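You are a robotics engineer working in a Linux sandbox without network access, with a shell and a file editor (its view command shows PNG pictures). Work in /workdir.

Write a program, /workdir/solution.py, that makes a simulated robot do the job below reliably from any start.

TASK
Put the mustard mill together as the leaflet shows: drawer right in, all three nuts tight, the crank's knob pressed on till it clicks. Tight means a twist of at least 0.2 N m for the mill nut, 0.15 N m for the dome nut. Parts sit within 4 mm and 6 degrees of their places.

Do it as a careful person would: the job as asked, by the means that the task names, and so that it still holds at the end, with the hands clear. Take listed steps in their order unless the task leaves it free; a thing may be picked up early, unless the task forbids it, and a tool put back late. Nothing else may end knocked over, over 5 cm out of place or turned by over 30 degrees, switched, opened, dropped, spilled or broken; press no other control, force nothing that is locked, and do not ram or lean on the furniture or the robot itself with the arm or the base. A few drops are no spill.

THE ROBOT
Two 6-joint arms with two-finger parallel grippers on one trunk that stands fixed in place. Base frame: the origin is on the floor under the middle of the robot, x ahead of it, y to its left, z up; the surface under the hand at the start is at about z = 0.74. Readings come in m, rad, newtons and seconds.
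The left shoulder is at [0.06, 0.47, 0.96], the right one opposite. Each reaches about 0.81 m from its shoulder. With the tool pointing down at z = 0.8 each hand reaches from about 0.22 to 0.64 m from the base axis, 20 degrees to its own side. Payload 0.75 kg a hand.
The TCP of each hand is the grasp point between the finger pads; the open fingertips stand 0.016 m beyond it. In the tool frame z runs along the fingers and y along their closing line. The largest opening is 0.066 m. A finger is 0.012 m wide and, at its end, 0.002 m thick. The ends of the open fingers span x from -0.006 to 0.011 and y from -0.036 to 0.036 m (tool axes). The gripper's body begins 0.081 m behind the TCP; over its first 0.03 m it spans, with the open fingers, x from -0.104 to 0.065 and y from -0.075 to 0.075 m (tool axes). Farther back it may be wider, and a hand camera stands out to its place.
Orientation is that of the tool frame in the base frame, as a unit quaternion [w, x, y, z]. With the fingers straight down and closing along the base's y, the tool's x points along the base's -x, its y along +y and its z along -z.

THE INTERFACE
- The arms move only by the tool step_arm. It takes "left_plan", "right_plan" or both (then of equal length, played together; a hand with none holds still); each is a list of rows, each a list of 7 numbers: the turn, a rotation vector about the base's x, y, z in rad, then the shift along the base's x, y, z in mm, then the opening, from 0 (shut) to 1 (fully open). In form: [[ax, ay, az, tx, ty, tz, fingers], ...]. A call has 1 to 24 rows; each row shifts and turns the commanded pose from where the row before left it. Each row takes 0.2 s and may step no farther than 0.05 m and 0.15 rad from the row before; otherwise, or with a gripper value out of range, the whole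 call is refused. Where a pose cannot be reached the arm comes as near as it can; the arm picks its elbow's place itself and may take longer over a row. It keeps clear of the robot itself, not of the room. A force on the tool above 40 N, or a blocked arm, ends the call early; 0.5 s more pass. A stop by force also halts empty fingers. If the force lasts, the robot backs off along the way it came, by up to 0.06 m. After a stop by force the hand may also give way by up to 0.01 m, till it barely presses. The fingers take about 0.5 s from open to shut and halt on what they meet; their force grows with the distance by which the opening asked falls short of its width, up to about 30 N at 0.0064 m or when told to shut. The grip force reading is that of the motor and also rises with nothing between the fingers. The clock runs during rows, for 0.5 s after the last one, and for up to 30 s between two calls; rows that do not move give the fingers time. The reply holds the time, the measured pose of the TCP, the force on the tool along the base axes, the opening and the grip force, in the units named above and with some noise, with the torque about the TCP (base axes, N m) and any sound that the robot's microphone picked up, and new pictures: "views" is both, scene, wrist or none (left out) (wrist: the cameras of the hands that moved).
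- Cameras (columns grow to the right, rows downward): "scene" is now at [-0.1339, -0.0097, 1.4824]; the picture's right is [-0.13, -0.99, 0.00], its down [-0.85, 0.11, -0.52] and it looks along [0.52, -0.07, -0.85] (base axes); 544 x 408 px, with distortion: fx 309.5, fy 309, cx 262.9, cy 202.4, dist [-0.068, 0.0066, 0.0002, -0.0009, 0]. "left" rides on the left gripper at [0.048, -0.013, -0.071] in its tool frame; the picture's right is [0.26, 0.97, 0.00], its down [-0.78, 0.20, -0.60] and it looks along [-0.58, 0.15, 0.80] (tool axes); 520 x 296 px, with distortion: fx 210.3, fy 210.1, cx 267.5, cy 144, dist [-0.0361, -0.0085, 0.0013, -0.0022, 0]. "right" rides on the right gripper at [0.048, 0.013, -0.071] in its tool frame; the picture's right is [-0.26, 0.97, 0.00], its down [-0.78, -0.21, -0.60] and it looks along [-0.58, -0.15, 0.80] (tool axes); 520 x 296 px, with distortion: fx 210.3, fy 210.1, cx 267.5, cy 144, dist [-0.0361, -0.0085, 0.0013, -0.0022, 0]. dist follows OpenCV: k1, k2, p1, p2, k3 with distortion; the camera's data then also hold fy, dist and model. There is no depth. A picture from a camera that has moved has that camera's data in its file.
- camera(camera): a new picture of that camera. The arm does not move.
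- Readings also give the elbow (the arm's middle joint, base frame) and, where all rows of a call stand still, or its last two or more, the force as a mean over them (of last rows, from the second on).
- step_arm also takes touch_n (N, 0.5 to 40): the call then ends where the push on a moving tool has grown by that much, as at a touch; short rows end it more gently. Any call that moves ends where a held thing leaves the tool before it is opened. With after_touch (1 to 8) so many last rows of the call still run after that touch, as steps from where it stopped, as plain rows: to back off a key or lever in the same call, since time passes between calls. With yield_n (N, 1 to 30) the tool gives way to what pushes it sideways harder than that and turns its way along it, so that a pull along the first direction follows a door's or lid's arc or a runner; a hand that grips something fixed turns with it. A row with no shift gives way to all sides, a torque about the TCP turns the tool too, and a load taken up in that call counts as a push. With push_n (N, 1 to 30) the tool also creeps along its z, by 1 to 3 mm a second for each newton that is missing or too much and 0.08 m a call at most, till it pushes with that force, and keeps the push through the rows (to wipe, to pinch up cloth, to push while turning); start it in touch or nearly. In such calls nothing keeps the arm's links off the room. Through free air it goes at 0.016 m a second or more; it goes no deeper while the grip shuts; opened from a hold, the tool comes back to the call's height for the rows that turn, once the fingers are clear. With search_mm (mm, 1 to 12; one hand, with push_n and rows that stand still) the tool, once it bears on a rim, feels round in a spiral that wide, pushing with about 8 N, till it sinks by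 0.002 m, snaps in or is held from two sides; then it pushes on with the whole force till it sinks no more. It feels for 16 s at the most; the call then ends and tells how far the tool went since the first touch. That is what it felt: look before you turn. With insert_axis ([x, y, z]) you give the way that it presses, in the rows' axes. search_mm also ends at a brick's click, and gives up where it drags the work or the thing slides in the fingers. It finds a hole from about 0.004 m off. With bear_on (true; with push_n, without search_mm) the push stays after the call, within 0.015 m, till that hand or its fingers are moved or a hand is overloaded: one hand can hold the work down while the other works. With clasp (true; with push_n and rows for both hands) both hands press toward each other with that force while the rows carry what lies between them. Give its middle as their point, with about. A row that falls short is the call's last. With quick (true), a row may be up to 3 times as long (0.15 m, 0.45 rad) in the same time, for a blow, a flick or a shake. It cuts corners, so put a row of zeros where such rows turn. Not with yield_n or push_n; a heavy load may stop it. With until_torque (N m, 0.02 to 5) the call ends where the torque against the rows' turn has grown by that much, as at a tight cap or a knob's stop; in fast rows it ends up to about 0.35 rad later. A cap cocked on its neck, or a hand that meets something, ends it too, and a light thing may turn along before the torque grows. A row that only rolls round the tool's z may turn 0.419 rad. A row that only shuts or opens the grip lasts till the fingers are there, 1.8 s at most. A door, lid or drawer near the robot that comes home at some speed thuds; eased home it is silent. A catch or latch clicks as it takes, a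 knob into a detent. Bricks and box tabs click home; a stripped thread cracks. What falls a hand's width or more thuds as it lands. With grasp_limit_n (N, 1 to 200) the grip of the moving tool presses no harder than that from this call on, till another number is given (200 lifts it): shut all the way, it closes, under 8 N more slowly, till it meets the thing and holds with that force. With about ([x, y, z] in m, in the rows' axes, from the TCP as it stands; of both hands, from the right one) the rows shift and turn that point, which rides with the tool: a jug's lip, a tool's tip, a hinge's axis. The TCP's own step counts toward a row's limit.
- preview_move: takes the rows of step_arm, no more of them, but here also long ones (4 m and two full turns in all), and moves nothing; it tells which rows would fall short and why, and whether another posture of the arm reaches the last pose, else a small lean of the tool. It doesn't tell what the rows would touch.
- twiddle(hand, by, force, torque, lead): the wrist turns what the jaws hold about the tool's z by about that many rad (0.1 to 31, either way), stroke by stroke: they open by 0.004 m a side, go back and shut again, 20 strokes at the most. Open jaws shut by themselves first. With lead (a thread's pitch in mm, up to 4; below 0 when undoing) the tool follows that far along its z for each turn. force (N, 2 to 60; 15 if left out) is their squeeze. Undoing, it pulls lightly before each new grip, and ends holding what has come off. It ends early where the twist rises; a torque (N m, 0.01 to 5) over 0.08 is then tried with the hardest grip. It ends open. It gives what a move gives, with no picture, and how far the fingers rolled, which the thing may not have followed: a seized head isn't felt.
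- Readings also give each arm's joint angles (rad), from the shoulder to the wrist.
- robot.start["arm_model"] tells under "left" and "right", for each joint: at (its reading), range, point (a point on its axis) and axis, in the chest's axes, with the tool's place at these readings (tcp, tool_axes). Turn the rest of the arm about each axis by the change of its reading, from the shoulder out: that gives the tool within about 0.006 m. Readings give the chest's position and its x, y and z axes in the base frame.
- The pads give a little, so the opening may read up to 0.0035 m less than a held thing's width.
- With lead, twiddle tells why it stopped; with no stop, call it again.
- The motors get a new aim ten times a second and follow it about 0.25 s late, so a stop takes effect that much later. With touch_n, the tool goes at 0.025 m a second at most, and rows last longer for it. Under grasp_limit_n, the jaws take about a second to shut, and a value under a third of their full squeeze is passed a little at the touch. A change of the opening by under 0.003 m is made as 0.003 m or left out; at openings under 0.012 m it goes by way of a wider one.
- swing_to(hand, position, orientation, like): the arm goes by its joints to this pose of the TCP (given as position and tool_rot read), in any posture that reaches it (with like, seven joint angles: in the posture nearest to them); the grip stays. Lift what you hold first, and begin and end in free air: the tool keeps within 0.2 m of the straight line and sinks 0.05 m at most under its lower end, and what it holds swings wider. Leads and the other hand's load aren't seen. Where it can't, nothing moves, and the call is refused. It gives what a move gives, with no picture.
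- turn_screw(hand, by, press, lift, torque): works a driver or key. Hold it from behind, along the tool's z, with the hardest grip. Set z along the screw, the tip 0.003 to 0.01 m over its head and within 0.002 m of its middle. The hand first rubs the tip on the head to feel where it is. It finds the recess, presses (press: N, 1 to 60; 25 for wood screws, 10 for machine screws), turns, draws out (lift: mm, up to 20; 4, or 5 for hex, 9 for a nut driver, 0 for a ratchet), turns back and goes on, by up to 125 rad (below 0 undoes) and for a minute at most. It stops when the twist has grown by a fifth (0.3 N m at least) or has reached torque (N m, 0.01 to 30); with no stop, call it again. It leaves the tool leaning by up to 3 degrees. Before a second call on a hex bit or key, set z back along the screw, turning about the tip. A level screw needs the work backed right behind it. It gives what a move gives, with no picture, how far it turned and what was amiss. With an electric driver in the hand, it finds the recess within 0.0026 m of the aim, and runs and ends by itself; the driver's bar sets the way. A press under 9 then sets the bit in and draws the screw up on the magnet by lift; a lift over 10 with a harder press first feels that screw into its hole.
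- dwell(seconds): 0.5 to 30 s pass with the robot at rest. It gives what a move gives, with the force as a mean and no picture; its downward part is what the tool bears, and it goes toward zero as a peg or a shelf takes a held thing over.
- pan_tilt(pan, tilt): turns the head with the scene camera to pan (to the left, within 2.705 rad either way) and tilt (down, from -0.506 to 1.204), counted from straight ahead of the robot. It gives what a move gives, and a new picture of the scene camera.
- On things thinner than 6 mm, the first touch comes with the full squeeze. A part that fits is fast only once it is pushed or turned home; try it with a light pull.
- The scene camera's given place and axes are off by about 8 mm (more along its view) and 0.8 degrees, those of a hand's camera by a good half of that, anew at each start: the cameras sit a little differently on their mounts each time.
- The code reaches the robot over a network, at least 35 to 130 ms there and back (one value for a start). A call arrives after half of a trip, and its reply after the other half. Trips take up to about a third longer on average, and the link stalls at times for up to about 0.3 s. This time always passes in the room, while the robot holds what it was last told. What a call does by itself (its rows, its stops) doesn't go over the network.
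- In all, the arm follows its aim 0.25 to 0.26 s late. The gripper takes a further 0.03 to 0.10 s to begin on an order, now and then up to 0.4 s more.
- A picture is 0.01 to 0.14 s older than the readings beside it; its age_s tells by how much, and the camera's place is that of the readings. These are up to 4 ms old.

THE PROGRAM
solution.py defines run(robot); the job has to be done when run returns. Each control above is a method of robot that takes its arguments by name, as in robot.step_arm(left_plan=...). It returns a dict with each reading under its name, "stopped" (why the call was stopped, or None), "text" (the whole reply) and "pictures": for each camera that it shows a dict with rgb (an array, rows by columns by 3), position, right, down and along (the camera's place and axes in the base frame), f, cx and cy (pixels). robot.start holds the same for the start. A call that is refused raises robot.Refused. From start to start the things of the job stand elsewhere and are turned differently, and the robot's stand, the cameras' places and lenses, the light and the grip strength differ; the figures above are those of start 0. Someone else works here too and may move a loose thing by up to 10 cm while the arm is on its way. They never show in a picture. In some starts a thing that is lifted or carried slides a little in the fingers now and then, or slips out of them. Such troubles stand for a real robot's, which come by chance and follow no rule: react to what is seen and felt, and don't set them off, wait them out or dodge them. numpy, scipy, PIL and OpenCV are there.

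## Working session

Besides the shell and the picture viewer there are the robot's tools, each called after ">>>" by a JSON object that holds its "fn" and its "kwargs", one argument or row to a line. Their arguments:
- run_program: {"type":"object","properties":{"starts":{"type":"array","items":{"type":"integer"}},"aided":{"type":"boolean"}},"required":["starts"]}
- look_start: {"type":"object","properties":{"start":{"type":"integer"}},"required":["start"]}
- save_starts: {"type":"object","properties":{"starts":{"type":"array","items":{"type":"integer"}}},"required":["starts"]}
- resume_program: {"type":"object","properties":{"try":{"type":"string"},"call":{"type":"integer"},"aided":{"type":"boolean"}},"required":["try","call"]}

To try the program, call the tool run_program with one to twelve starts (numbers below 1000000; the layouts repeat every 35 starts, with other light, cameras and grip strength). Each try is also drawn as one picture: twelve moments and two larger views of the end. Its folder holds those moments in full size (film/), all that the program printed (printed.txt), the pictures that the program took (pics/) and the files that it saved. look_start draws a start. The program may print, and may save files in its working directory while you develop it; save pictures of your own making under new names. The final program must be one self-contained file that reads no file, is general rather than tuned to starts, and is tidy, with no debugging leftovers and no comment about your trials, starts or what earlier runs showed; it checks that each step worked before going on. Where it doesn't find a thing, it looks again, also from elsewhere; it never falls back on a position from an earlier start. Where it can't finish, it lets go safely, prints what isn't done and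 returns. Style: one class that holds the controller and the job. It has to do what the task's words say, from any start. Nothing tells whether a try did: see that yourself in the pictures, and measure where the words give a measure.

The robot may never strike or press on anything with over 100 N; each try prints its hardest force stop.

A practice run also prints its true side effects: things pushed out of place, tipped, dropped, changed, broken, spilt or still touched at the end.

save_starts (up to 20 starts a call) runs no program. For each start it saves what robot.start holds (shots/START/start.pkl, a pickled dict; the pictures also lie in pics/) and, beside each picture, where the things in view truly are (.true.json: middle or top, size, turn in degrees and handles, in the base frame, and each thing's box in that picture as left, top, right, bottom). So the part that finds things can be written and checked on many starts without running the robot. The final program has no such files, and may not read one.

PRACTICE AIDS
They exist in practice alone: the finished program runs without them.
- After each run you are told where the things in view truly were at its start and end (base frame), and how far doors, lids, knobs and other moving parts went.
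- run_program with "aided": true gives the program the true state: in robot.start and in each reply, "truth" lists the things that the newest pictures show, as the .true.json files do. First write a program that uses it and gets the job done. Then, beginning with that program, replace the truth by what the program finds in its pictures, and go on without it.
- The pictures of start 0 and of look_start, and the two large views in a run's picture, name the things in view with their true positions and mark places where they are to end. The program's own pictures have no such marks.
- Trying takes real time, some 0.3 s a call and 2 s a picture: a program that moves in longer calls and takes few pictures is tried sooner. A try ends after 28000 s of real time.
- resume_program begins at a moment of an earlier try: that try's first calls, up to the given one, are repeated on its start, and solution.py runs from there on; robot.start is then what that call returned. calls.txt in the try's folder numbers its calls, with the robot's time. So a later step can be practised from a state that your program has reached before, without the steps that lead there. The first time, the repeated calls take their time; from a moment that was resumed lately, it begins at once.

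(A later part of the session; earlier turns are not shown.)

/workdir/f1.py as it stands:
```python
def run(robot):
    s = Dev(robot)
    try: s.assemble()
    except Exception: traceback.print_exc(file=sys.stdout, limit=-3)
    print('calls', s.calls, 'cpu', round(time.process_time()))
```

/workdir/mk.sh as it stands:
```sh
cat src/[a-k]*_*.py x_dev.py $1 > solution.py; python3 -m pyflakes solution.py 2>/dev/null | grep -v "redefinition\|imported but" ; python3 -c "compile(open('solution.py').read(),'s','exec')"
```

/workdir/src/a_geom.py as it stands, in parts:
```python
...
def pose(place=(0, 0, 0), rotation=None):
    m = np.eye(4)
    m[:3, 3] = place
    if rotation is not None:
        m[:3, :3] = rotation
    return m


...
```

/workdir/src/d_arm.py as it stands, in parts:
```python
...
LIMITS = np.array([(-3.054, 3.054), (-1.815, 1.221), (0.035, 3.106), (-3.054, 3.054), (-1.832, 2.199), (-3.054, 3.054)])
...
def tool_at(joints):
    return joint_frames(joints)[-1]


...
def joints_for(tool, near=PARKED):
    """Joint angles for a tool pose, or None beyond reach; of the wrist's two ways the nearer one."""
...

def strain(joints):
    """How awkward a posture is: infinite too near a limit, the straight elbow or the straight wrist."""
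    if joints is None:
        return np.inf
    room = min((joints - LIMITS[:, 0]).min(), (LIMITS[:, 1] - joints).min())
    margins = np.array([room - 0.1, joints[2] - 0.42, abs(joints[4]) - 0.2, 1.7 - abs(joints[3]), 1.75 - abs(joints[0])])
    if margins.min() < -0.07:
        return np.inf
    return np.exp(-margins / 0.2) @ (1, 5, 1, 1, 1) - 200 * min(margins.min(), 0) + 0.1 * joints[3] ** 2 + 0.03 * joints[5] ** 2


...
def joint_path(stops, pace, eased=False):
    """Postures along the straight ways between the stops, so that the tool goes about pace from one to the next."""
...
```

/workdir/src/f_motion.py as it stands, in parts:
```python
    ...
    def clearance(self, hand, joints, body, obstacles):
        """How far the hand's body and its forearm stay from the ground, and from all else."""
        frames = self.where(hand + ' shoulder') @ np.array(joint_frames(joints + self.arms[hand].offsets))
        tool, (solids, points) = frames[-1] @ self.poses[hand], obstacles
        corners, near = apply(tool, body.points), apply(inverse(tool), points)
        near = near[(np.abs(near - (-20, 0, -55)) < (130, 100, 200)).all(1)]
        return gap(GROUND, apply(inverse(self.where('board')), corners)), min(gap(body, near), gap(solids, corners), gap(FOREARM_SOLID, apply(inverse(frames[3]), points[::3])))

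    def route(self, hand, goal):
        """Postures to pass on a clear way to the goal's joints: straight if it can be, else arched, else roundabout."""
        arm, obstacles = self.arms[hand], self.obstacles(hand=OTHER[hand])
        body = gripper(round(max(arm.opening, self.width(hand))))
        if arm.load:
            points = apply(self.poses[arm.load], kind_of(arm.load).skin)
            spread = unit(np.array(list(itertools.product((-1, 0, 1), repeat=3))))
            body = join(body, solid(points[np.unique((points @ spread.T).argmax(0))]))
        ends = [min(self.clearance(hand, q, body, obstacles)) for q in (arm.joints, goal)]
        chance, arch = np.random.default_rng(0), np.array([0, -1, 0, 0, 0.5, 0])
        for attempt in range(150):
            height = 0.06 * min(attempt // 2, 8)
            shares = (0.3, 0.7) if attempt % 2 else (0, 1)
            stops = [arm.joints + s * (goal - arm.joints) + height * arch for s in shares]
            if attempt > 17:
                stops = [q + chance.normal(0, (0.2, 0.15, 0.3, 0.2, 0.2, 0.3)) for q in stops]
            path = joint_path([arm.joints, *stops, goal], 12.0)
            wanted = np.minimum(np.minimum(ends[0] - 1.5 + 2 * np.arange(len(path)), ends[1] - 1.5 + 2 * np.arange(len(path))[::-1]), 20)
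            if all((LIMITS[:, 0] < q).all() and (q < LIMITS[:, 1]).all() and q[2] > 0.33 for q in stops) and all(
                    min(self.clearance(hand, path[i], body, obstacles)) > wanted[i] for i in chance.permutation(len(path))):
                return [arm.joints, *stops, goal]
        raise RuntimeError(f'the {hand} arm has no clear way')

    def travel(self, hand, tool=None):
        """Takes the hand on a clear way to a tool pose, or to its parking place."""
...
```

```bash
cd /workdir && python3 - <<'E'
p='src/f_motion.py'; s=open(p).read()
old=s[s.index("        chance, arch = np.random.default_rng(0)"):s.index("        raise RuntimeError(f'the {hand} arm has no clear way')")]
new='''        chance, arch = np.random.default_rng(0), np.array([0, -1, 0, 0, 0.5, 0])
        for attempt in range(200):
            back, shares = ((0, (0, 1)), (0, (0.3, 0.7)), (60, (0, 1)))[attempt % 3]
            first, last = (drawn_back(q, back) for q in (arm.joints, goal))
            stops = [first + s * (last - first) + 0.06 * min(attempt // 3, 8) * arch for s in shares]
            if attempt > 26:
                stops = [q + chance.normal(0, (0.2, 0.15, 0.3, 0.2, 0.2, 0.3)) for q in stops]
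            way = [arm.joints, first, *stops, last, goal]
            path = joint_path(way, 12.0)
            slope = 2 * np.arange(len(path)) - 1.5
            wanted = np.minimum(np.minimum(ends[0] + slope, ends[1] + slope[::-1]), 20)
            if all((LIMITS[:, 0] < q).all() and (q < LIMITS[:, 1]).all() and q[2] > 0.33 for q in stops) and all(
                    min(self.clearance(hand, path[i], body, obstacles)) > wanted[i] for i in chance.permutation(len(path))):
                return way
'''
s=s.replace(old,new)
s=s.replace('"""Postures to pass on a clear way to the goal\'s joints: straight if it can be, else arched, else roundabout."""','"""Postures to pass on a clear way to the goal\'s joints: straight if it can be, else drawn back or arched, else roundabout."""')
open(p,'w').write(s)
p='src/d_arm.py'; s=open(p).read()
s=s.replace('''def strain(joints):''','''def drawn_back(joints, by):
    """The posture with the tool this far back along its fingers; the same if the arm can't do that."""
    back = joints_for(tool_at(joints) @ pose(-by * Z), joints)
    return back if by and strain(back) < np.inf and np.abs(back - joints).max() < 1 else joints


def strain(joints):''')
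open(p,'w').write(s)
E
sh mk.sh f1.py
export OMP_NUM_THREADS=1; (timeout 570 python3 t_dry.py $(seq 0 2 34) > /tmp/a.txt 2>&1 &  timeout 570 python3 t_dry.py $(seq 1 2 33) > /tmp/b.txt 2>&1; wait); cat /tmp/a.txt /tmp/b.txt | sort -n | sed 's/arc //g; s/lead //g' | cut -c1-210
```

```text
0 [510 -67] 3657 r15:150|l45:105|l70,0:6/5|r25:125|l45,0:18/40|r45,-30:18/24|r70,-15:9/8|press r[30, 15]:2.7 22s OK
1 [560 -17] 3499 nopost drawer|r50:125|l50:110|l70,0:6/5|r50:95|l45,0:20/40|r45,-15:23/22|press r[30, 25]:4.5 18s OK
2 [ 510 -117] 3615 r0:150|r25:135|l45,0:6/5|r45:95|l45,0:14/40|r45,-30:20/28|r45,0:11/10|press r[285, 0]:1.4 21s OK
3 [510 -67] 3643 r15:150|l45:105|l70,0:6/5|r25:125|l45,0:18/40|r45,-30:18/24|r70,-15:9/8|press r[30, 15]:2.7 20s OK
4 [560 -17] 3494 nopost drawer|r50:125|l50:110|l70,0:8/7|r50:95|l45,0:20/40|r45,-15:23/22|press r[30, 25]:4.5 18s OK
5 [560 -17] 3511 r50:125|l50:110|l70,0:9/8|r50:95|l45,0:20/40|r45,-15:23/22|press r[30, 25]:4.5 17s OK
6 [ 460 -117] 3612 nopost drawer|r0:150|r15:150|l70,0:3/2|r0:150|r45,30:20/40|r70,30:15/22|r70,-15:10/9|press r[30, 0]:0.8 24s OK
7 [510 -17] 3613 r40:150|l45:135|l70,0:6/5|r45:115|l45,0:21/40|r45,-15:22/21|press r[45, 15]:3.4 22s OK
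8 [560 -17] 3468 nopost drawer|r50:125|l50:110|l70,0:9/8|r50:95|l45,0:20/40|r45,-15:23/22|press r[30, 25]:4.5 17s OK
9 [560 -17] 3505 r50:125|l50:110|l70,0:6/5|r50:95|l45,0:20/40|r45,-15:23/22|press r[30, 25]:4.5 17s OK
10 [560 -17] 3629 nopost drawer|r50:125|l50:110|l70,0:9/8|r50:95|l45,0:20/40|r45,-15:23/22|press r[30, 25]:4.5 22s OK
11 [ 510 -117] 4043 r0:150|r25:135|l45,0:11/10|r45:95|l45,0:14/40|r45,-30:20/28|r45,0:11/10|press r[285, 0]:1.4 25s OK
12 [ 510 -117] 3769 r0:150|r25:135|l45,0:11/10|r45:95|l45,0:14/40|r45,-30:20/28|r45,0:11/10|press r[285, 0]:1.4 22s OK
13 [510 -67] 3466 r15:150|l45:105|l70,0:6/5|r25:125|l45,0:18/40|r45,-30:18/24|r70,-15:9/8|press r[30, 15]:2.7 19s OK
14 [560 -17] 3591 r50:125|l50:110|l70,0:9/8|r50:95|l45,0:20/40|r45,-15:23/22|press r[30, 25]:4.5 18s OK
15 [560 -17] 3696 r50:125|l50:110|l70,0:6/5|r50:95|l45,0:20/40|r45,-15:23/22|press r[30, 25]:4.5 19s OK
16 [ 510 -167] 3846 r0:150|r15:150|l45,-15:9/10|r45:95|r45,30:17/39|r70,30:15/24|r70,-15:12/11|press r[30, 0]:1.0 24s OK
17 [560 -17] 3462 r50:125|l50:110|l70,0:6/5|r50:95|l45,0:20/40|r45,-15:23/22|press r[30, 25]:4.5 17s OK
18 [560 -17] 3444 nopost drawer|r50:125|l50:110|l70,0:6/5|r50:95|l45,0:20/40|r45,-15:23/22|press r[30, 25]:4.5 18s OK
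19 [560 -17] 3490 nopost drawer|r50:125|l50:110|l70,0:9/8|r50:95|l45,0:20/40|r45,-15:23/22|press r[30, 25]:4.5 18s OK
20 [ 410 -167] 3587 r0:150|r0:150|nopost crank|l45,0:11/10|r30:130|r45,15:23/40|r70,15:13/19|r70,-15:9/8|press r[30, 0]:0.7 24s OK
21 [560 -17] 3713 r50:125|l50:110|l70,0:9/8|r50:95|l45,0:20/40|r45,-15:23/22|press r[30, 25]:4.5 22s OK
22 [560 -17] 3485 r50:125|l50:110|l70,0:9/8|r50:95|l45,0:20/40|r45,-15:23/22|press r[30, 25]:4.5 18s OK
23 [560 -17] 3497 nopost drawer|r50:125|l50:110|l70,0:9/8|r50:95|l45,0:20/40|r45,-15:23/22|press r[30, 25]:4.5 18s OK
24 [510 -67] 3691 r15:150|l45:105|l70,0:6/5|r25:125|l45,0:18/40|r45,-30:18/24|r70,-15:9/8|press r[30, 15]:2.7 21s OK
25 [560 -17] 3471 nopost drawer|r50:125|l50:110|l70,0:9/8|r50:95|l45,0:20/40|r45,-15:23/22|press r[30, 25]:4.5 18s OK
26 [560 -67] 3619 r30:140|l50:80|l45,0:6/5|r50:80|l45,0:16/40|r45,0:27/26|press r[30, 25]:3.8 18s OK
27 [560 -17] 3692 r50:125|l50:110|l70,0:9/8|r50:95|l45,0:20/40|r45,-15:23/22|press r[30, 25]:4.5 21s OK
28 [560 -17] 3688 nopost drawer|r50:125|l50:110|l70,0:9/8|r50:95|l45,0:20/40|r45,-15:23/22|press r[30, 25]:4.5 21s OK
29 [560 -67] 3621 r30:140|l50:80|l45,0:6/5|r50:80|l45,0:16/40|r45,0:27/26|press r[30, 25]:3.8 18s OK
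30 [560 -17] 3671 nopost drawer|r50:125|l50:110|l70,0:9/8|r50:95|l45,0:20/40|r45,-15:23/22|press r[30, 25]:4.5 21s OK
31 [ 510 -167] 3843 r0:150|r15:150|l45,-15:9/10|r45:95|r45,30:17/39|r70,30:15/24|r70,-15:12/11|press r[30, 0]:1.0 22s OK
32 [460 -17] 3456 r0:150|l25:150|l45,30:11/10|r35:80|l45,0:22/40|r45,-30:15/20|r70,-15:8/7|press r[255, 0]:2.3 21s OK
33 [560 -17] 3619 r50:125|l50:110|l70,0:9/8|r50:95|l45,0:20/40|r45,-15:23/22|press r[30, 25]:4.5 20s OK
34 [560 -17] 3571 r50:125|l50:110|l70,0:9/8|r50:95|l45,0:20/40|r45,-15:23/22|press r[30, 25]:4.5 16s OK
```

```bash
cd /workdir; ls runs | tail -4; cat runs/036*/printed.txt | tail; ls runs/036* | head -20; grep -h CHECKPOINT runs/036*/log.txt | tail -3; df -h /workdir | tail -1; du -sh runs; free -g | head -2
```

```text
035_start33
035_start9
036_start3
036_start8
Trouble: the right arm stopped in row 3 (right hand): the held thing left the tool; the commanded pose is now the measured one.
Trouble: the knob is not where it was put.
Trouble: no hand can bring the knob to its place.
Trouble: no hand can bring the knob to its place.
Trouble: no hand can bring the knob to its place.
Trouble: no hand can bring the knob to its place.
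Trouble: no hand can bring the knob to its place.
Trouble: no hand can bring the knob to its place.
Stopped, as the trouble lasts. Not done: knob.
calls 2395 cpu 354
runs/036_start3:
calls.txt
ck_bridge.pkl
ck_cone.pkl
ck_crank.pkl
ck_domenut.pkl
ck_drawer.pkl
ck_found392.pkl
ck_found823.pkl
ck_found86.pkl
ck_hopper.pkl
ck_knob.pkl
ck_mill.pkl
ck_millnut1.pkl
ck_millnut2.pkl
ck_moved103.pkl
ck_moved1295.pkl
ck_moved133.pkl
ck_moved1331.pkl
ck_moved1367.pkl
[2327 3670s] CHECKPOINT found2327 call 2327 shots 451 cpu 321
[2360 3758s] CHECKPOINT found2360 call 2360 shots 463 cpu 337
[2391 3837s] CHECKPOINT found2391 call 2391 shots 474 cpu 352
/dev/vda        252G  5.8G   76G   8% /
2.3G	runs
               total        used        free      shared  buff/cache   available
Mem:               3           0           3           0           0           3
```

>>> {"fn": "run_program", "kwargs": {
  "starts": [0,2,6,16,20,21,26,30,32,7,1,8],
  "aided": true
}}

```text
start 0: the program ran to its end; ended at 2095 s after 1283 calls; force stops 0; side effects: none; picture: runs/037_start0/film.png
truly, at the start (base frame, m): mill drawer middle [0.325, 0.106, 0.766], turned 4.0 degrees; grinding ring middle [0.354, -0.25, 0.761], turned 8.0 degrees; grinding cone middle [0.317, -0.113, 0.809], turned -1.0 degrees; brass hopper middle [0.544, 0.202, 0.773], turned 117.0 degrees; black pillar middle [0.527, -0.206, 0.777], turned -92.0 degrees; black pillar middle [0.629, -0.342, 0.749], turned -90.0 degrees; mill bridge middle [0.46, 0.223, 0.76], turned -90.0 degrees; red crank middle [0.395, 0.255, 0.761], turned -73.0 degrees; mill nut middle [0.466, -0.275, 0.755], turned -166.0 degrees; mill nut middle [0.559, -0.395, 0.755], turned -13.0 degrees; dome nut middle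 [0.34, -0.351, 0.757], turned -31.0 degrees; crank knob middle [0.44, -0.404, 0.761], turned 72.0 degrees; mill body middle [0.482, -0.067, 0.821], turned -90.0 degrees; mill work board middle [0.44, -0.067, 0.752], turned -90.0 degrees; mustard mill leaflet middle [0.751, -0.061, 0.873], turned -100.0 degrees
truly, at the end (base frame, m): mill drawer middle [0.486, -0.066, 0.778], turned -90.0 degrees; grinding ring middle [0.511, -0.068, 0.82], turned 67.0 degrees; grinding cone middle [0.51, -0.067, 0.861], turned 16.0 degrees; brass hopper middle [0.512, -0.068, 0.84], turned 39.0 degrees; black pillar middle [0.51, -0.121, 0.844], turned -79.0 degrees; black pillar middle [0.51, -0.013, 0.844], turned 152.0 degrees; mill bridge middle [0.511, -0.068, 0.878], turned -90.0 degrees; red crank middle [0.509, -0.106, 0.914], turned -92.0 degrees; mill nut middle [0.51, -0.121, 0.89], turned 134.0 degrees; mill nut middle [0.51, -0.013, 0.89], turned 78.0 degrees; dome nut middle [0.511, -0.067, 0.921], turned 14.0 degrees; crank knob middle [0.508, -0.145, 0.928], turned -165.0 degrees
Trouble: the grip missed the mill nut 2.
The mustard mill is put together.
calls 1283 cpu 190

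start 2: the program ran to its end; ended at 2375 s after 1456 calls; force stops 0; side effects: none; picture: runs/037_start2/film.png
truly, at the start (base frame, m): mill drawer middle [0.333, 0.064, 0.766], turned -17.0 degrees; grinding ring middle [0.32, -0.259, 0.761], turned -144.0 degrees; grinding cone middle [0.582, -0.463, 0.809], turned 24.0 degrees; brass hopper middle [0.539, 0.059, 0.773], turned 174.0 degrees; black pillar middle [0.563, -0.4, 0.777], turned -3.0 degrees; black pillar middle [0.689, -0.361, 0.769], turned 140.0 degrees; mill bridge middle [0.46, 0.173, 0.76], turned -90.0 degrees; red crank middle [0.329, 0.183, 0.766], turned 13.0 degrees; mill nut middle [0.486, -0.314, 0.755], turned 44.0 degrees; mill nut middle [0.468, -0.458, 0.755], turned 171.0 degrees; dome nut middle [0.409, -0.344, 0.757], turned -18.0 degrees; crank knob middle [0.349, -0.401, 0.761], turned 75.0 degrees; mill work board middle [0.44, -0.117, 0.752], turned -90.0 degrees; mill body middle [0.482, -0.117, 0.821], turned -90.0 degrees
truly, at the end (base frame, m): mill drawer middle [0.485, -0.115, 0.778], turned -90.0 degrees; grinding ring middle [0.51, -0.115, 0.82], turned -84.0 degrees; grinding cone middle [0.51, -0.115, 0.86], turned -102.0 degrees; brass hopper middle [0.51, -0.114, 0.84], turned 139.0 degrees; black pillar middle [0.51, -0.169, 0.844], turned 14.0 degrees; black pillar middle [0.509, -0.062, 0.844], turned -87.0 degrees; mill bridge middle [0.51, -0.116, 0.878], turned -90.0 degrees; red crank middle [0.51, -0.153, 0.914], turned -90.0 degrees; mill nut middle [0.509, -0.061, 0.89], turned -12.0 degrees; mill nut middle [0.51, -0.169, 0.89], turned -70.0 degrees; dome nut middle [0.51, -0.115, 0.921], turned 12.0 degrees;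 crank knob middle [0.51, -0.193, 0.928], turned -147.0 degrees
Trouble: the right arm stopped in stopped in row 6 (right hand): the held thing left the tool; the commanded pose is now the measured one.
Trouble: the grip missed the mill nut 2.
Trouble: the crank is not where it was.
The mustard mill is put together.
calls 1456 cpu 240

start 6: the program ran to its end; ended at 2393 s after 1370 calls; force stops 0; side effects: none; picture: runs/037_start6/film.png
truly, at the start (base frame, m): mill drawer middle [0.311, 0.04, 0.766], turned 8.0 degrees; grinding ring middle [0.354, -0.272, 0.761], turned -98.0 degrees; grinding cone middle [0.289, -0.094, 0.809], turned -31.0 degrees; brass hopper middle [0.482, 0.105, 0.773], turned -7.0 degrees; black pillar middle [0.579, -0.346, 0.749], turned 90.0 degrees; black pillar middle [0.483, -0.295, 0.777], turned -20.0 degrees; mill bridge middle [0.41, 0.173, 0.76], turned -90.0 degrees; red crank middle [0.325, 0.212, 0.767], turned -86.0 degrees; mill nut middle [0.436, -0.401, 0.755], turned -95.0 degrees; mill nut middle [0.433, -0.462, 0.755], turned -128.0 degrees; dome nut middle [0.36, -0.387, 0.757], turned -148.0 degrees; crank knob middle [0.289, -0.416, 0.761], turned 35.0 degrees; mill body middle [0.432, -0.117, 0.821], turned -90.0 degrees; mill work board middle [0.39, -0.117, 0.752], turned -90.0 degrees; mustard mill leaflet middle [0.703, -0.048, 0.873], turned -80.0 degrees
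truly, at the end (base frame, m): mill drawer middle [0.435, -0.117, 0.778], turned -90.0 degrees; grinding ring middle [0.459, -0.118, 0.82], turned -112.0 degrees; grinding cone middle [0.459, -0.117, 0.86], turned 16.0 degrees; brass hopper middle [0.459, -0.118, 0.84], turned -85.0 degrees; black pillar middle [0.459, -0.064, 0.844], turned 75.0 degrees; black pillar middle [0.459, -0.171, 0.844], turned -5.0 degrees; mill bridge middle [0.459, -0.118, 0.878], turned -90.0 degrees; red crank middle [0.458, -0.155, 0.914], turned -92.0 degrees; mill nut middle [0.459, -0.063, 0.89], turned -94.0 degrees; mill nut middle [0.459, -0.171, 0.89], turned -79.0 degrees; dome nut middle [0.459, -0.117, 0.921], turned 115.0 degrees; crank knob middle [0.456, -0.195, 0.928], turned -131.0 degrees; steel tray middle [0.46, 0.655, 0.751], turned -90.0 degrees
Trouble: the grip missed the mill nut 1.
Trouble: the crank is not where it was.
Trouble: the crank is not where it was.
The mustard mill is put together.
calls 1370 cpu 310

start 16: the program ran to its end; ended at 2290 s after 1389 calls; force stops 0; side effects: none; picture: runs/037_start16/film.png
truly, at the start (base frame, m): mill drawer middle [0.321, 0.022, 0.766], turned 172.0 degrees; grinding ring middle [0.341, -0.227, 0.761], turned -150.0 degrees; grinding cone middle [0.448, -0.474, 0.809], turned -179.0 degrees; brass hopper middle [0.557, 0.138, 0.773], turned 18.0 degrees; black pillar middle [0.52, -0.307, 0.777], turned 71.0 degrees; black pillar middle [0.583, -0.442, 0.777], turned 22.0 degrees; mill bridge middle [0.46, 0.123, 0.76], turned -90.0 degrees; red crank middle [0.356, 0.176, 0.761], turned 40.0 degrees; mill nut middle [0.406, -0.336, 0.755], turned -90.0 degrees; mill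 nut middle [0.473, -0.401, 0.755], turned 71.0 degrees; dome nut middle [0.373, -0.378, 0.757], turned 13.0 degrees; crank knob middle [0.31, -0.42, 0.761], turned 52.0 degrees; mill body middle [0.482, -0.167, 0.821], turned -90.0 degrees; mill work board middle [0.44, -0.167, 0.752], turned -90.0 degrees; mustard mill leaflet middle [0.73, -0.239, 0.873], turned -85.0 degrees
truly, at the end (base frame, m): mill drawer middle [0.487, -0.164, 0.778], turned -90.0 degrees; grinding ring middle [0.511, -0.164, 0.82], turned -104.0 degrees; grinding cone middle [0.512, -0.164, 0.86], turned 75.0 degrees; brass hopper middle [0.512, -0.165, 0.84], turned -38.0 degrees; black pillar middle [0.512, -0.111, 0.844], turned 87.0 degrees; black pillar middle [0.511, -0.219, 0.844], turned 156.0 degrees; mill bridge middle [0.512, -0.164, 0.878], turned -91.0 degrees; red crank middle [0.51, -0.203, 0.914], turned -92.0 degrees; mill nut middle [0.512, -0.111, 0.89], turned -138.0 degrees; mill nut middle [0.511, -0.219, 0.89], turned 71.0 degrees; dome nut middle [0.512, -0.164, 0.921], turned -110.0 degrees; crank knob middle [0.508, -0.242, 0.928], turned -139.0 degrees; steel tray middle [0.51, 0.605, 0.751], turned -90.0 degrees
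Trouble: the drawer is not where it was.
Trouble: the crank is not where it was.
The mustard mill is put together.
calls 1389 cpu 266

start 20: the program ran to its end; ended at 315 s after 132 calls; force stops 0; side effects: none; picture: runs/037_start20/film.png
truly, at the start (base frame, m): mill drawer middle [0.271, -0.023, 0.766], turned 93.0 degrees; grinding ring middle [0.221, -0.146, 0.761], turned 176.0 degrees; grinding cone middle [0.221, -0.272, 0.809], turned 109.0 degrees; brass hopper middle [0.437, 0.014, 0.773], turned 166.0 degrees; black pillar middle [0.457, -0.348, 0.777], turned 69.0 degrees; black pillar middle [0.48, -0.429, 0.777], turned 65.0 degrees; mill bridge middle [0.36, 0.123, 0.76], turned -90.0 degrees; red crank middle [0.292, 0.18, 0.765], turned -109.0 degrees; mill nut middle [0.391, -0.395, 0.755], turned -111.0 degrees; mill nut middle [0.383, -0.48, 0.755], turned -140.0 degrees; dome nut middle [0.307, -0.401, 0.757], turned 99.0 degrees; crank knob middle [0.269, -0.494, 0.761], turned -26.0 degrees; mill body middle [0.382, -0.167, 0.821], turned -90.0 degrees; mill work board middle [0.34, -0.167, 0.752], turned -90.0 degrees; mustard mill leaflet middle [0.637, -0.126, 0.873], turned -87.0 degrees
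truly, at the end (base frame, m): mill drawer middle [0.271, -0.023, 0.766], turned 93.0 degrees; grinding ring middle [0.221, -0.146, 0.761], turned 176.0 degrees; grinding cone middle [0.221, -0.272, 0.809], turned 109.0 degrees; brass hopper middle [0.437, 0.014, 0.773], turned 166.0 degrees; black pillar middle [0.457, -0.348, 0.777], turned 69.0 degrees; black pillar middle [0.48, -0.429, 0.777], turned 65.0 degrees; mill bridge middle [0.36, 0.123, 0.76], turned -90.0 degrees; red crank middle [0.292, 0.18, 0.765], turned -109.0 degrees; mill nut middle [0.391, -0.395, 0.755], turned -111.0 degrees; mill nut middle [0.383, -0.48, 0.755], turned -140.0 degrees; dome nut middle [0.307, -0.401, 0.757], turned 99.0 degrees; crank knob middle [0.269, -0.494, 0.761], turned -26.0 degrees; mill work board middle [0.34, -0.167, 0.752], turned -90.0 degrees; steel tray middle [0.41, 0.605, 0.751], turned -90.0 degrees; mill body middle [0.382, -0.167, 0.821], turned -90.0 degrees
Trouble: the right arm stopped in reaching.
Trouble: it found no way there; nothing moved.
Trouble: it found no way there; nothing moved.
Trouble: it found no way there; nothing moved.
Trouble: it found no way there; nothing moved.
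Trouble: it found no way there; nothing moved.
Trouble: it found no way there; nothing moved.
Stopped, as the trouble lasts. Not done: drawer, hopper, crank, bridge, ring, knob, mill nut 1, mill nut 2, cone, pillar 1, pillar 2, dome nut.
Trouble: it found no way there; nothing moved.
Trouble: it found no way there; nothing moved.
Trouble: it found no way there; nothing moved.
Trouble: it found no way there; nothing moved.
Trouble: it found no way there; nothing moved.
Trouble: it found no way there; nothing moved.
Trouble: it found no way there; nothing moved.
calls 132 cpu 61

start 21: the program ran to its end; ended at 2319 s after 1470 calls; force stops 0; side effects: none; picture: runs/037_start21/film.png
truly, at the start (base frame, m): mill drawer middle [0.421, 0.145, 0.766], turned 94.0 degrees; grinding ring middle [0.356, -0.012, 0.761], turned -81.0 degrees; grinding cone middle [0.554, -0.179, 0.809], turned -72.0 degrees; brass hopper middle [0.592, 0.211, 0.773], turned -68.0 degrees; black pillar middle [0.785, -0.283, 0.769], turned 69.0 degrees; black pillar middle [0.587, -0.119, 0.777], turned 165.0 degrees; mill bridge middle [0.51, 0.273, 0.76], turned -90.0 degrees; red crank middle [0.383, 0.303, 0.761], turned -116.0 degrees; mill nut middle [0.476, -0.19, 0.755], turned 82.0 degrees; mill nut middle [0.467, -0.311, 0.755], turned -31.0 degrees; dome nut middle [0.343, -0.251, 0.757], turned 166.0 degrees; crank knob middle [0.379, -0.3, 0.761], turned -73.0 degrees; mill work board middle [0.49, -0.017, 0.752], turned -90.0 degrees; mill body middle [0.532, -0.017, 0.821], turned -90.0 degrees
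truly, at the end (base frame, m): mill drawer middle [0.537, -0.016, 0.778], turned -88.0 degrees; grinding ring middle [0.562, -0.016, 0.82], turned -64.0 degrees; grinding cone middle [0.561, -0.015, 0.86], turned -41.0 degrees; brass hopper middle [0.563, -0.016, 0.84], turned -129.0 degrees; black pillar middle [0.56, 0.038, 0.844], turned 151.0 degrees; black pillar middle [0.562, -0.069, 0.844], turned -178.0 degrees; mill bridge middle [0.561, -0.016, 0.878], turned -89.0 degrees; red crank middle [0.562, -0.054, 0.914], turned -88.0 degrees; mill nut middle [0.56, 0.038, 0.89], turned 53.0 degrees; mill nut middle [0.562, -0.07, 0.89], turned -120.0 degrees; dome nut middle [0.561, -0.015, 0.921], turned 175.0 degrees; crank knob middle [0.564, -0.093, 0.928], turned -161.0 degrees
Trouble: the right arm stopped in stopped in row 14 (right hand): the held thing left the tool; the commanded pose is now the measured one.
Trouble: the right arm stopped in stopped in row 5 (right hand): the held thing left the tool; the commanded pose is now the measured one.
The mustard mill is put together.
calls 1470 cpu 200

start 26: the program ran to its end; ended at 2511 s after 1565 calls; force stops 0; side effects: none; picture: runs/037_start26/film.png
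truly, at the start (base frame, m): mill drawer middle [0.404, 0.096, 0.766], turned -163.0 degrees; grinding ring middle [0.536, -0.349, 0.761], turned -84.0 degrees; grinding cone middle [0.453, -0.393, 0.809], turned -13.0 degrees; brass hopper middle [0.599, 0.227, 0.773], turned 68.0 degrees; black pillar middle [0.638, -0.176, 0.777], turned -85.0 degrees; black pillar middle [0.599, -0.215, 0.777], turned -152.0 degrees; mill bridge middle [0.51, 0.223, 0.76], turned -90.0 degrees; red crank middle [0.43, 0.275, 0.761], turned 170.0 degrees; mill nut middle [0.489, -0.28, 0.755], turned -67.0 degrees; mill nut middle [0.535, -0.418, 0.755], turned -16.0 degrees; dome nut middle [0.433, -0.246, 0.757], turned -163.0 degrees; crank knob middle [0.35, -0.385, 0.761], turned -70.0 degrees; mill work board middle [0.49, -0.067, 0.752], turned -90.0 degrees; mill body middle [0.532, -0.067, 0.821], turned -90.0 degrees
truly, at the end (base frame, m): mill drawer middle [0.538, -0.067, 0.778], turned -90.0 degrees; grinding ring middle [0.562, -0.068, 0.82], turned -13.0 degrees; grinding cone middle [0.561, -0.067, 0.86], turned 16.0 degrees; brass hopper middle [0.562, -0.068, 0.84], turned -24.0 degrees; black pillar middle [0.562, -0.014, 0.844], turned -61.0 degrees; black pillar middle [0.562, -0.121, 0.844], turned -122.0 degrees; mill bridge middle [0.562, -0.068, 0.878], turned -89.0 degrees; red crank middle [0.56, -0.106, 0.914], turned -92.0 degrees; mill nut middle [0.562, -0.014, 0.89], turned -161.0 degrees; mill nut middle [0.561, -0.122, 0.89], turned -2.0 degrees; dome nut middle [0.561, -0.067, 0.921], turned 4.0 degrees; crank knob middle [0.559, -0.145, 0.928], turned -142.0 degrees
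Trouble: the grip missed the mill nut 1.
The mustard mill is put together.
calls 1565 cpu 239

start 30: the program ran to its end; ended at 1197 s after 617 calls; force stops 0; side effects: none; picture: runs/037_start30/film.png
truly, at the start (base frame, m): mill drawer middle [0.414, 0.133, 0.766], turned -90.0 degrees; grinding ring middle [0.363, 0.005, 0.761], turned -41.0 degrees; grinding cone middle [0.377, -0.078, 0.809], turned 70.0 degrees; brass hopper middle [0.575, 0.148, 0.773], turned -90.0 degrees; black pillar middle [0.714, -0.278, 0.769], turned -116.0 degrees; black pillar middle [0.668, -0.176, 0.765], turned -16.0 degrees; mill bridge middle [0.51, 0.273, 0.76], turned -90.0 degrees; red crank middle [0.431, 0.244, 0.768], turned -60.0 degrees; mill nut middle [0.541, -0.26, 0.755], turned -159.0 degrees; mill nut middle [0.507, -0.334, 0.755], turned -169.0 degrees; dome nut middle [0.417, -0.158, 0.757], turned 136.0 degrees; crank knob middle [0.372, -0.313, 0.761], turned 1.0 degrees; mill work board middle [0.49, -0.017, 0.752], turned -90.0 degrees; mill body middle [0.532, -0.017, 0.821], turned -90.0 degrees
truly, at the end (base frame, m): mill drawer middle [0.536, -0.018, 0.778], turned -90.0 degrees; grinding ring middle [0.561, -0.018, 0.82], turned 49.0 degrees; grinding cone middle [0.559, -0.017, 0.86], turned -38.0 degrees; brass hopper middle [0.561, -0.018, 0.84], turned -137.0 degrees; black pillar middle [0.56, -0.07, 0.844], turned -72.0 degrees; black pillar middle [0.671, -0.175, 0.76], turned -28.0 degrees; mill bridge middle [0.51, 0.273, 0.76], turned -90.0 degrees; red crank middle [0.431, 0.244, 0.768], turned -60.0 degrees; mill nut middle [0.541, -0.26, 0.755], turned -159.0 degrees; mill nut middle [0.507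, -0.334, 0.755], turned -169.0 degrees; dome nut middle [0.417, -0.158, 0.757], turned 136.0 degrees; crank knob middle [0.372, -0.313, 0.761], turned 1.0 degrees
Trouble: the right arm has no clear way.
Trouble: the right arm has no clear way.
Trouble: the right arm has no clear way.
Trouble: the right arm has no clear way.
Trouble: the right arm has no clear way.
Trouble: the right arm has no clear way.
Trouble: the right arm has no clear way.
Stopped, as the trouble lasts. Not done: crank, bridge, knob, mill nut 1, mill nut 2, pillar 2, dome nut.
calls 617 cpu 198

start 32: the program ran to its end; ended at 2355 s after 1376 calls; force stops 0; side effects: none; picture: runs/037_start32/film.png
truly, at the start (base frame, m): mill drawer middle [0.314, 0.133, 0.766], turned -90.0 degrees; grinding ring middle [0.285, 0.029, 0.761], turned -179.0 degrees; grinding cone middle [0.433, -0.187, 0.809], turned 125.0 degrees; brass hopper middle [0.482, 0.2, 0.773], turned -5.0 degrees; black pillar middle [0.529, -0.215, 0.777], turned 72.0 degrees; black pillar middle [0.5, -0.298, 0.777], turned -58.0 degrees; mill bridge middle [0.41, 0.273, 0.76], turned -90.0 degrees; red crank middle [0.324, 0.277, 0.766], turned -146.0 degrees; mill nut middle [0.379, -0.227, 0.755], turned 80.0 degrees; mill nut middle [0.469, -0.337, 0.755], turned -172.0 degrees; dome nut middle [0.284, -0.255, 0.757], turned -109.0 degrees; crank knob middle [0.345, -0.366, 0.761], turned 104.0 degrees; mill body middle [0.432, -0.017, 0.821], turned -90.0 degrees; mill work board middle [0.39, -0.017, 0.752], turned -90.0 degrees; mustard mill leaflet middle [0.699, -0.065, 0.873], turned -101.0 degrees
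truly, at the end (base frame, m): mill drawer middle [0.436, -0.015, 0.778], turned -91.0 degrees; grinding ring middle [0.461, -0.015, 0.82], turned 61.0 degrees; grinding cone middle [0.461, -0.015, 0.86], turned -44.0 degrees; brass hopper middle [0.46, -0.015, 0.84], turned -94.0 degrees; black pillar middle [0.461, 0.038, 0.844], turned 165.0 degrees; black pillar middle [0.461, -0.069, 0.844], turned 76.0 degrees; mill bridge middle [0.461, -0.016, 0.878], turned 90.0 degrees; red crank middle [0.459, -0.054, 0.914], turned -92.0 degrees; mill nut middle [0.461, -0.069, 0.89], turned -171.0 degrees; mill nut middle [0.461, 0.039, 0.89], turned 164.0 degrees; dome nut middle [0.461, -0.015, 0.921], turned -84.0 degrees; crank knob middle [0.458, -0.093, 0.928], turned -146.0 degrees
Trouble: the crank is not where it was.
Trouble: the crank is not where it was.
Trouble: the knob does not click.
The mustard mill is put together.
calls 1376 cpu 248

start 7: the program ran to its end; ended at 2482 s after 1475 calls; force stops 0; side effects: none; picture: runs/037_start7/film.png
truly, at the start (base frame, m): mill drawer middle [0.371, 0.156, 0.766], turned 102.0 degrees; grinding ring middle [0.337, 0.015, 0.761], turned -114.0 degrees; grinding cone middle [0.499, -0.156, 0.809], turned -124.0 degrees; brass hopper middle [0.544, 0.16, 0.773], turned 115.0 degrees; black pillar middle [0.569, -0.169, 0.777], turned 162.0 degrees; black pillar middle [0.593, -0.279, 0.777], turned -25.0 degrees; mill bridge middle [0.46, 0.273, 0.76], turned -90.0 degrees; red crank middle [0.351, 0.325, 0.761], turned 33.0 degrees; mill nut middle [0.484, -0.257, 0.755], turned 169.0 degrees; mill nut middle [0.467, -0.365, 0.755], turned 131.0 degrees; dome nut middle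 [0.296, -0.227, 0.757], turned 114.0 degrees; crank knob middle [0.437, -0.305, 0.761], turned 6.0 degrees; mill work board middle [0.44, -0.017, 0.752], turned -90.0 degrees; mill body middle [0.482, -0.017, 0.821], turned -90.0 degrees; mustard mill leaflet middle [0.748, -0.011, 0.873], turned -83.0 degrees
truly, at the end (base frame, m): mill drawer middle [0.487, -0.019, 0.778], turned -89.0 degrees; grinding ring middle [0.513, -0.019, 0.82], turned -132.0 degrees; grinding cone middle [0.511, -0.018, 0.86], turned -104.0 degrees; brass hopper middle [0.513, -0.019, 0.84], turned 175.0 degrees; black pillar middle [0.511, 0.035, 0.844], turned -107.0 degrees; black pillar middle [0.512, -0.073, 0.844], turned 9.0 degrees; mill bridge middle [0.512, -0.019, 0.878], turned -90.0 degrees; red crank middle [0.51, -0.057, 0.914], turned -92.0 degrees; mill nut middle [0.512, 0.035, 0.89], turned -93.0 degrees; mill nut middle [0.511, -0.073, 0.89], turned 67.0 degrees; dome nut middle [0.511, -0.018, 0.921], turned 143.0 degrees; crank knob middle [0.509, -0.096, 0.928], turned -126.0 degrees
Trouble: the grip missed the dome nut.
Trouble: the crank does not stay as the leaflet shows it.
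The mustard mill is put together.
calls 1475 cpu 216

start 1: the program ran to its end; ended at 2284 s after 1430 calls; force stops 0; side effects: none; picture: runs/037_start1/film.png
truly, at the start (base frame, m): mill drawer middle [0.414, 0.133, 0.766], turned -90.0 degrees; grinding ring middle [0.367, -0.192, 0.761], turned -166.0 degrees; grinding cone middle [0.38, -0.074, 0.809], turned 6.0 degrees; brass hopper middle [0.575, 0.148, 0.773], turned -90.0 degrees; black pillar middle [0.602, -0.163, 0.777], turned -96.0 degrees; black pillar middle [0.633, -0.122, 0.777], turned -2.0 degrees; mill bridge middle [0.51, 0.273, 0.76], turned -90.0 degrees; red crank middle [0.414, 0.218, 0.761], turned -152.0 degrees; mill nut middle [0.513, -0.134, 0.755], turned -134.0 degrees; mill nut middle [0.47, -0.291, 0.755], turned -19.0 degrees; dome nut middle [0.433, -0.176, 0.757], turned 30.0 degrees; crank knob middle [0.356, -0.273, 0.761], turned 0.0 degrees; mill work board middle [0.49, -0.017, 0.752], turned -90.0 degrees; mill body middle [0.532, -0.017, 0.821], turned -90.0 degrees
truly, at the end (base frame, m): mill drawer middle [0.535, -0.015, 0.778], turned -91.0 degrees; grinding ring middle [0.559, -0.015, 0.82], turned -179.0 degrees; grinding cone middle [0.559, -0.015, 0.86], turned 17.0 degrees; brass hopper middle [0.56, -0.014, 0.84], turned -55.0 degrees; black pillar middle [0.56, -0.069, 0.844], turned -66.0 degrees; black pillar middle [0.559, 0.039, 0.844], turned 14.0 degrees; mill bridge middle [0.56, -0.015, 0.878], turned -89.0 degrees; red crank middle [0.559, -0.054, 0.914], turned -91.0 degrees; mill nut middle [0.559, 0.039, 0.89], turned 175.0 degrees; mill nut middle [0.56, -0.069, 0.89], turned -98.0 degrees; dome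 nut middle [0.559, -0.015, 0.921], turned -146.0 degrees; crank knob middle [0.558, -0.093, 0.928], turned -150.0 degrees
Trouble: the left arm stopped in stopped in row 5 (left hand): the held thing left the tool; the commanded pose is now the measured one.
Trouble: the mill nut 2 is not where it was.
Trouble: the left arm stopped in stopped in row 3 (left hand): the held thing left the tool; the commanded pose is now the measured one.
Trouble: the crank does not stay as the leaflet shows it.
The mustard mill is put together.
calls 1430 cpu 220

start 8: the program ran to its end; ended at 2644 s after 1701 calls; force stops 0; side effects: none; picture: runs/037_start8/film.png
truly, at the start (base frame, m): mill drawer middle [0.414, 0.133, 0.766], turned -90.0 degrees; grinding ring middle [0.374, -0.082, 0.761], turned 99.0 degrees; grinding cone middle [0.441, -0.307, 0.809], turned -81.0 degrees; brass hopper middle [0.594, 0.197, 0.773], turned 169.0 degrees; black pillar middle [0.597, -0.29, 0.777], turned -102.0 degrees; black pillar middle [0.617, -0.135, 0.777], turned -1.0 degrees; mill bridge middle [0.51, 0.273, 0.76], turned -90.0 degrees; red crank middle [0.411, 0.315, 0.766], turned -33.0 degrees; mill nut middle [0.486, -0.137, 0.755], turned -36.0 degrees; mill nut middle [0.498, -0.297, 0.755], turned 147.0 degrees; dome nut middle [0.378, -0.266, 0.757], turned 154.0 degrees; crank knob middle [0.47, -0.364, 0.761], turned 60.0 degrees; mill work board middle [0.49, -0.017, 0.752], turned -90.0 degrees; mill body middle [0.532, -0.017, 0.821], turned -90.0 degrees
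truly, at the end (base frame, m): mill drawer middle [0.537, -0.017, 0.778], turned -90.0 degrees; grinding ring middle [0.562, -0.016, 0.82], turned 52.0 degrees; grinding cone middle [0.562, -0.017, 0.86], turned 138.0 degrees; brass hopper middle [0.562, -0.016, 0.84], turned 110.0 degrees; black pillar middle [0.562, -0.07, 0.844], turned -88.0 degrees; black pillar middle [0.561, 0.037, 0.844], turned 88.0 degrees; mill bridge middle [0.561, -0.017, 0.878], turned -90.0 degrees; red crank middle [0.562, -0.055, 0.914], turned -89.0 degrees; mill nut middle [0.561, 0.037, 0.89], turned -139.0 degrees; mill nut middle [0.562, -0.071, 0.89], turned -163.0 degrees; dome nut middle [0.562, -0.017, 0.921], turned -81.0 degrees; crank knob middle [0.563, -0.095, 0.928], turned -123.0 degrees
Trouble: the grip missed the dome nut.
Trouble: the crank does not stay as the leaflet shows it.
Trouble: the knob does not go in.
Trouble: the knob does not click.
The mustard mill is put together.
calls 1701 cpu 249
```

```bash
cd /workdir; cp -r src old/src_v6; for k in 20; do tail -32 runs/037_start$k/log.txt | cut -c1-260 | head -24; done; grep -n "" runs/037_start20/calls.txt | sed -n '112,122p' | cut -c1-400
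```

```text
[90 259s] INSPECT pillar 2
[92 266s] post True right az 13 lean 15 back 90
[93 266s] look r right 0.81/150 0.2mm 0.0d; mill 0.70/115 1.8mm 0.2d
[94 272s] post True right az 105 lean 30 back 91
[95 272s] look r right 0.86/150 0.1mm 0.0d; mill 0.69/261 0.8mm 0.2d; board! 0.14/7 0.0mm 0.0d
[95 272s] FINDS pillar 2 1.20 [  15 -180   26] t1 y-0 ||  true [  47. -181.   29.] yaw 69.0 tilt 0 
[95 272s] FINDS pillar 2 1.18 [  15 -179   26] t1 y0 ||  true [  47. -181.   29.] yaw 69.0 tilt 0 
[95 272s] INSPECT crank
[98 285s] post True left az 15 lean 0 back 49
[99 285s] look l left 0.88/151 0.0mm 0.1d; mill 0.69/34 2.1mm 0.3d
[100 288s] post True left az -174 lean 0 back 52
[101 288s] look l left 0.89/151 0.2mm 0.2d
[101 288s] FINDS crank 1.00 [-150  348   16] t6 y-108 | 0.89 [-150  347   11] t5 y-109 ||  true [-118.  347.   17.] yaw -109.0 tilt 6 
[101 288s] FINDS crank 1.00 [-150  348   16] t6 y-108 ||  true [-118.  347.   17.] yaw -109.0 tilt 6 
[101 288s] INSPECT dome nut
[104 300s] post True right az -1 lean 1 back 130
[105 300s] look r right 0.96/150 0.2mm 0.1d; board 0.52/34 1.8mm 0.2d
[106 304s] REPLY {'right hand out of reach, approached as far as the arm can': "row 14 (row 14: the arm would meet the robot's body; short by 0.001 m and 0.087 rad)"}
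[106 304s] TROUBLE the right arm stopped in reaching ['put_on:1851', 'find_parts:1994', 'find_parts:1812', 'inspect:2005', 'inspect:1780', 'post:2017', 'post:1443']
[108 305s] TROUBLE it found no way there; nothing moved ['recover:1880', 'take_command:1127', '_answer:54']
[110 306s] TROUBLE it found no way there; nothing moved ['recover:1880', 'take_command:1127', '_answer:54']
[112 306s] TROUBLE it found no way there; nothing moved ['recover:1880', 'take_command:1127', '_answer:54']
[114 307s] TROUBLE it found no way there; nothing moved ['recover:1880', 'take_command:1127', '_answer:54']
[116 308s] TROUBLE it found no way there; nothing moved ['recover:1880', 'take_command:1127', '_answer:54']
112:112 308.9 s swing_to
113:113 309.7 s swing_to
114:114 310.5 s swing_to
115:115 311.3 s swing_to
116:116 312.1 s swing_to
117:117 313.0 s swing_to
118:118 313.8 s swing_to
119:119 314.6 s swing_to
```

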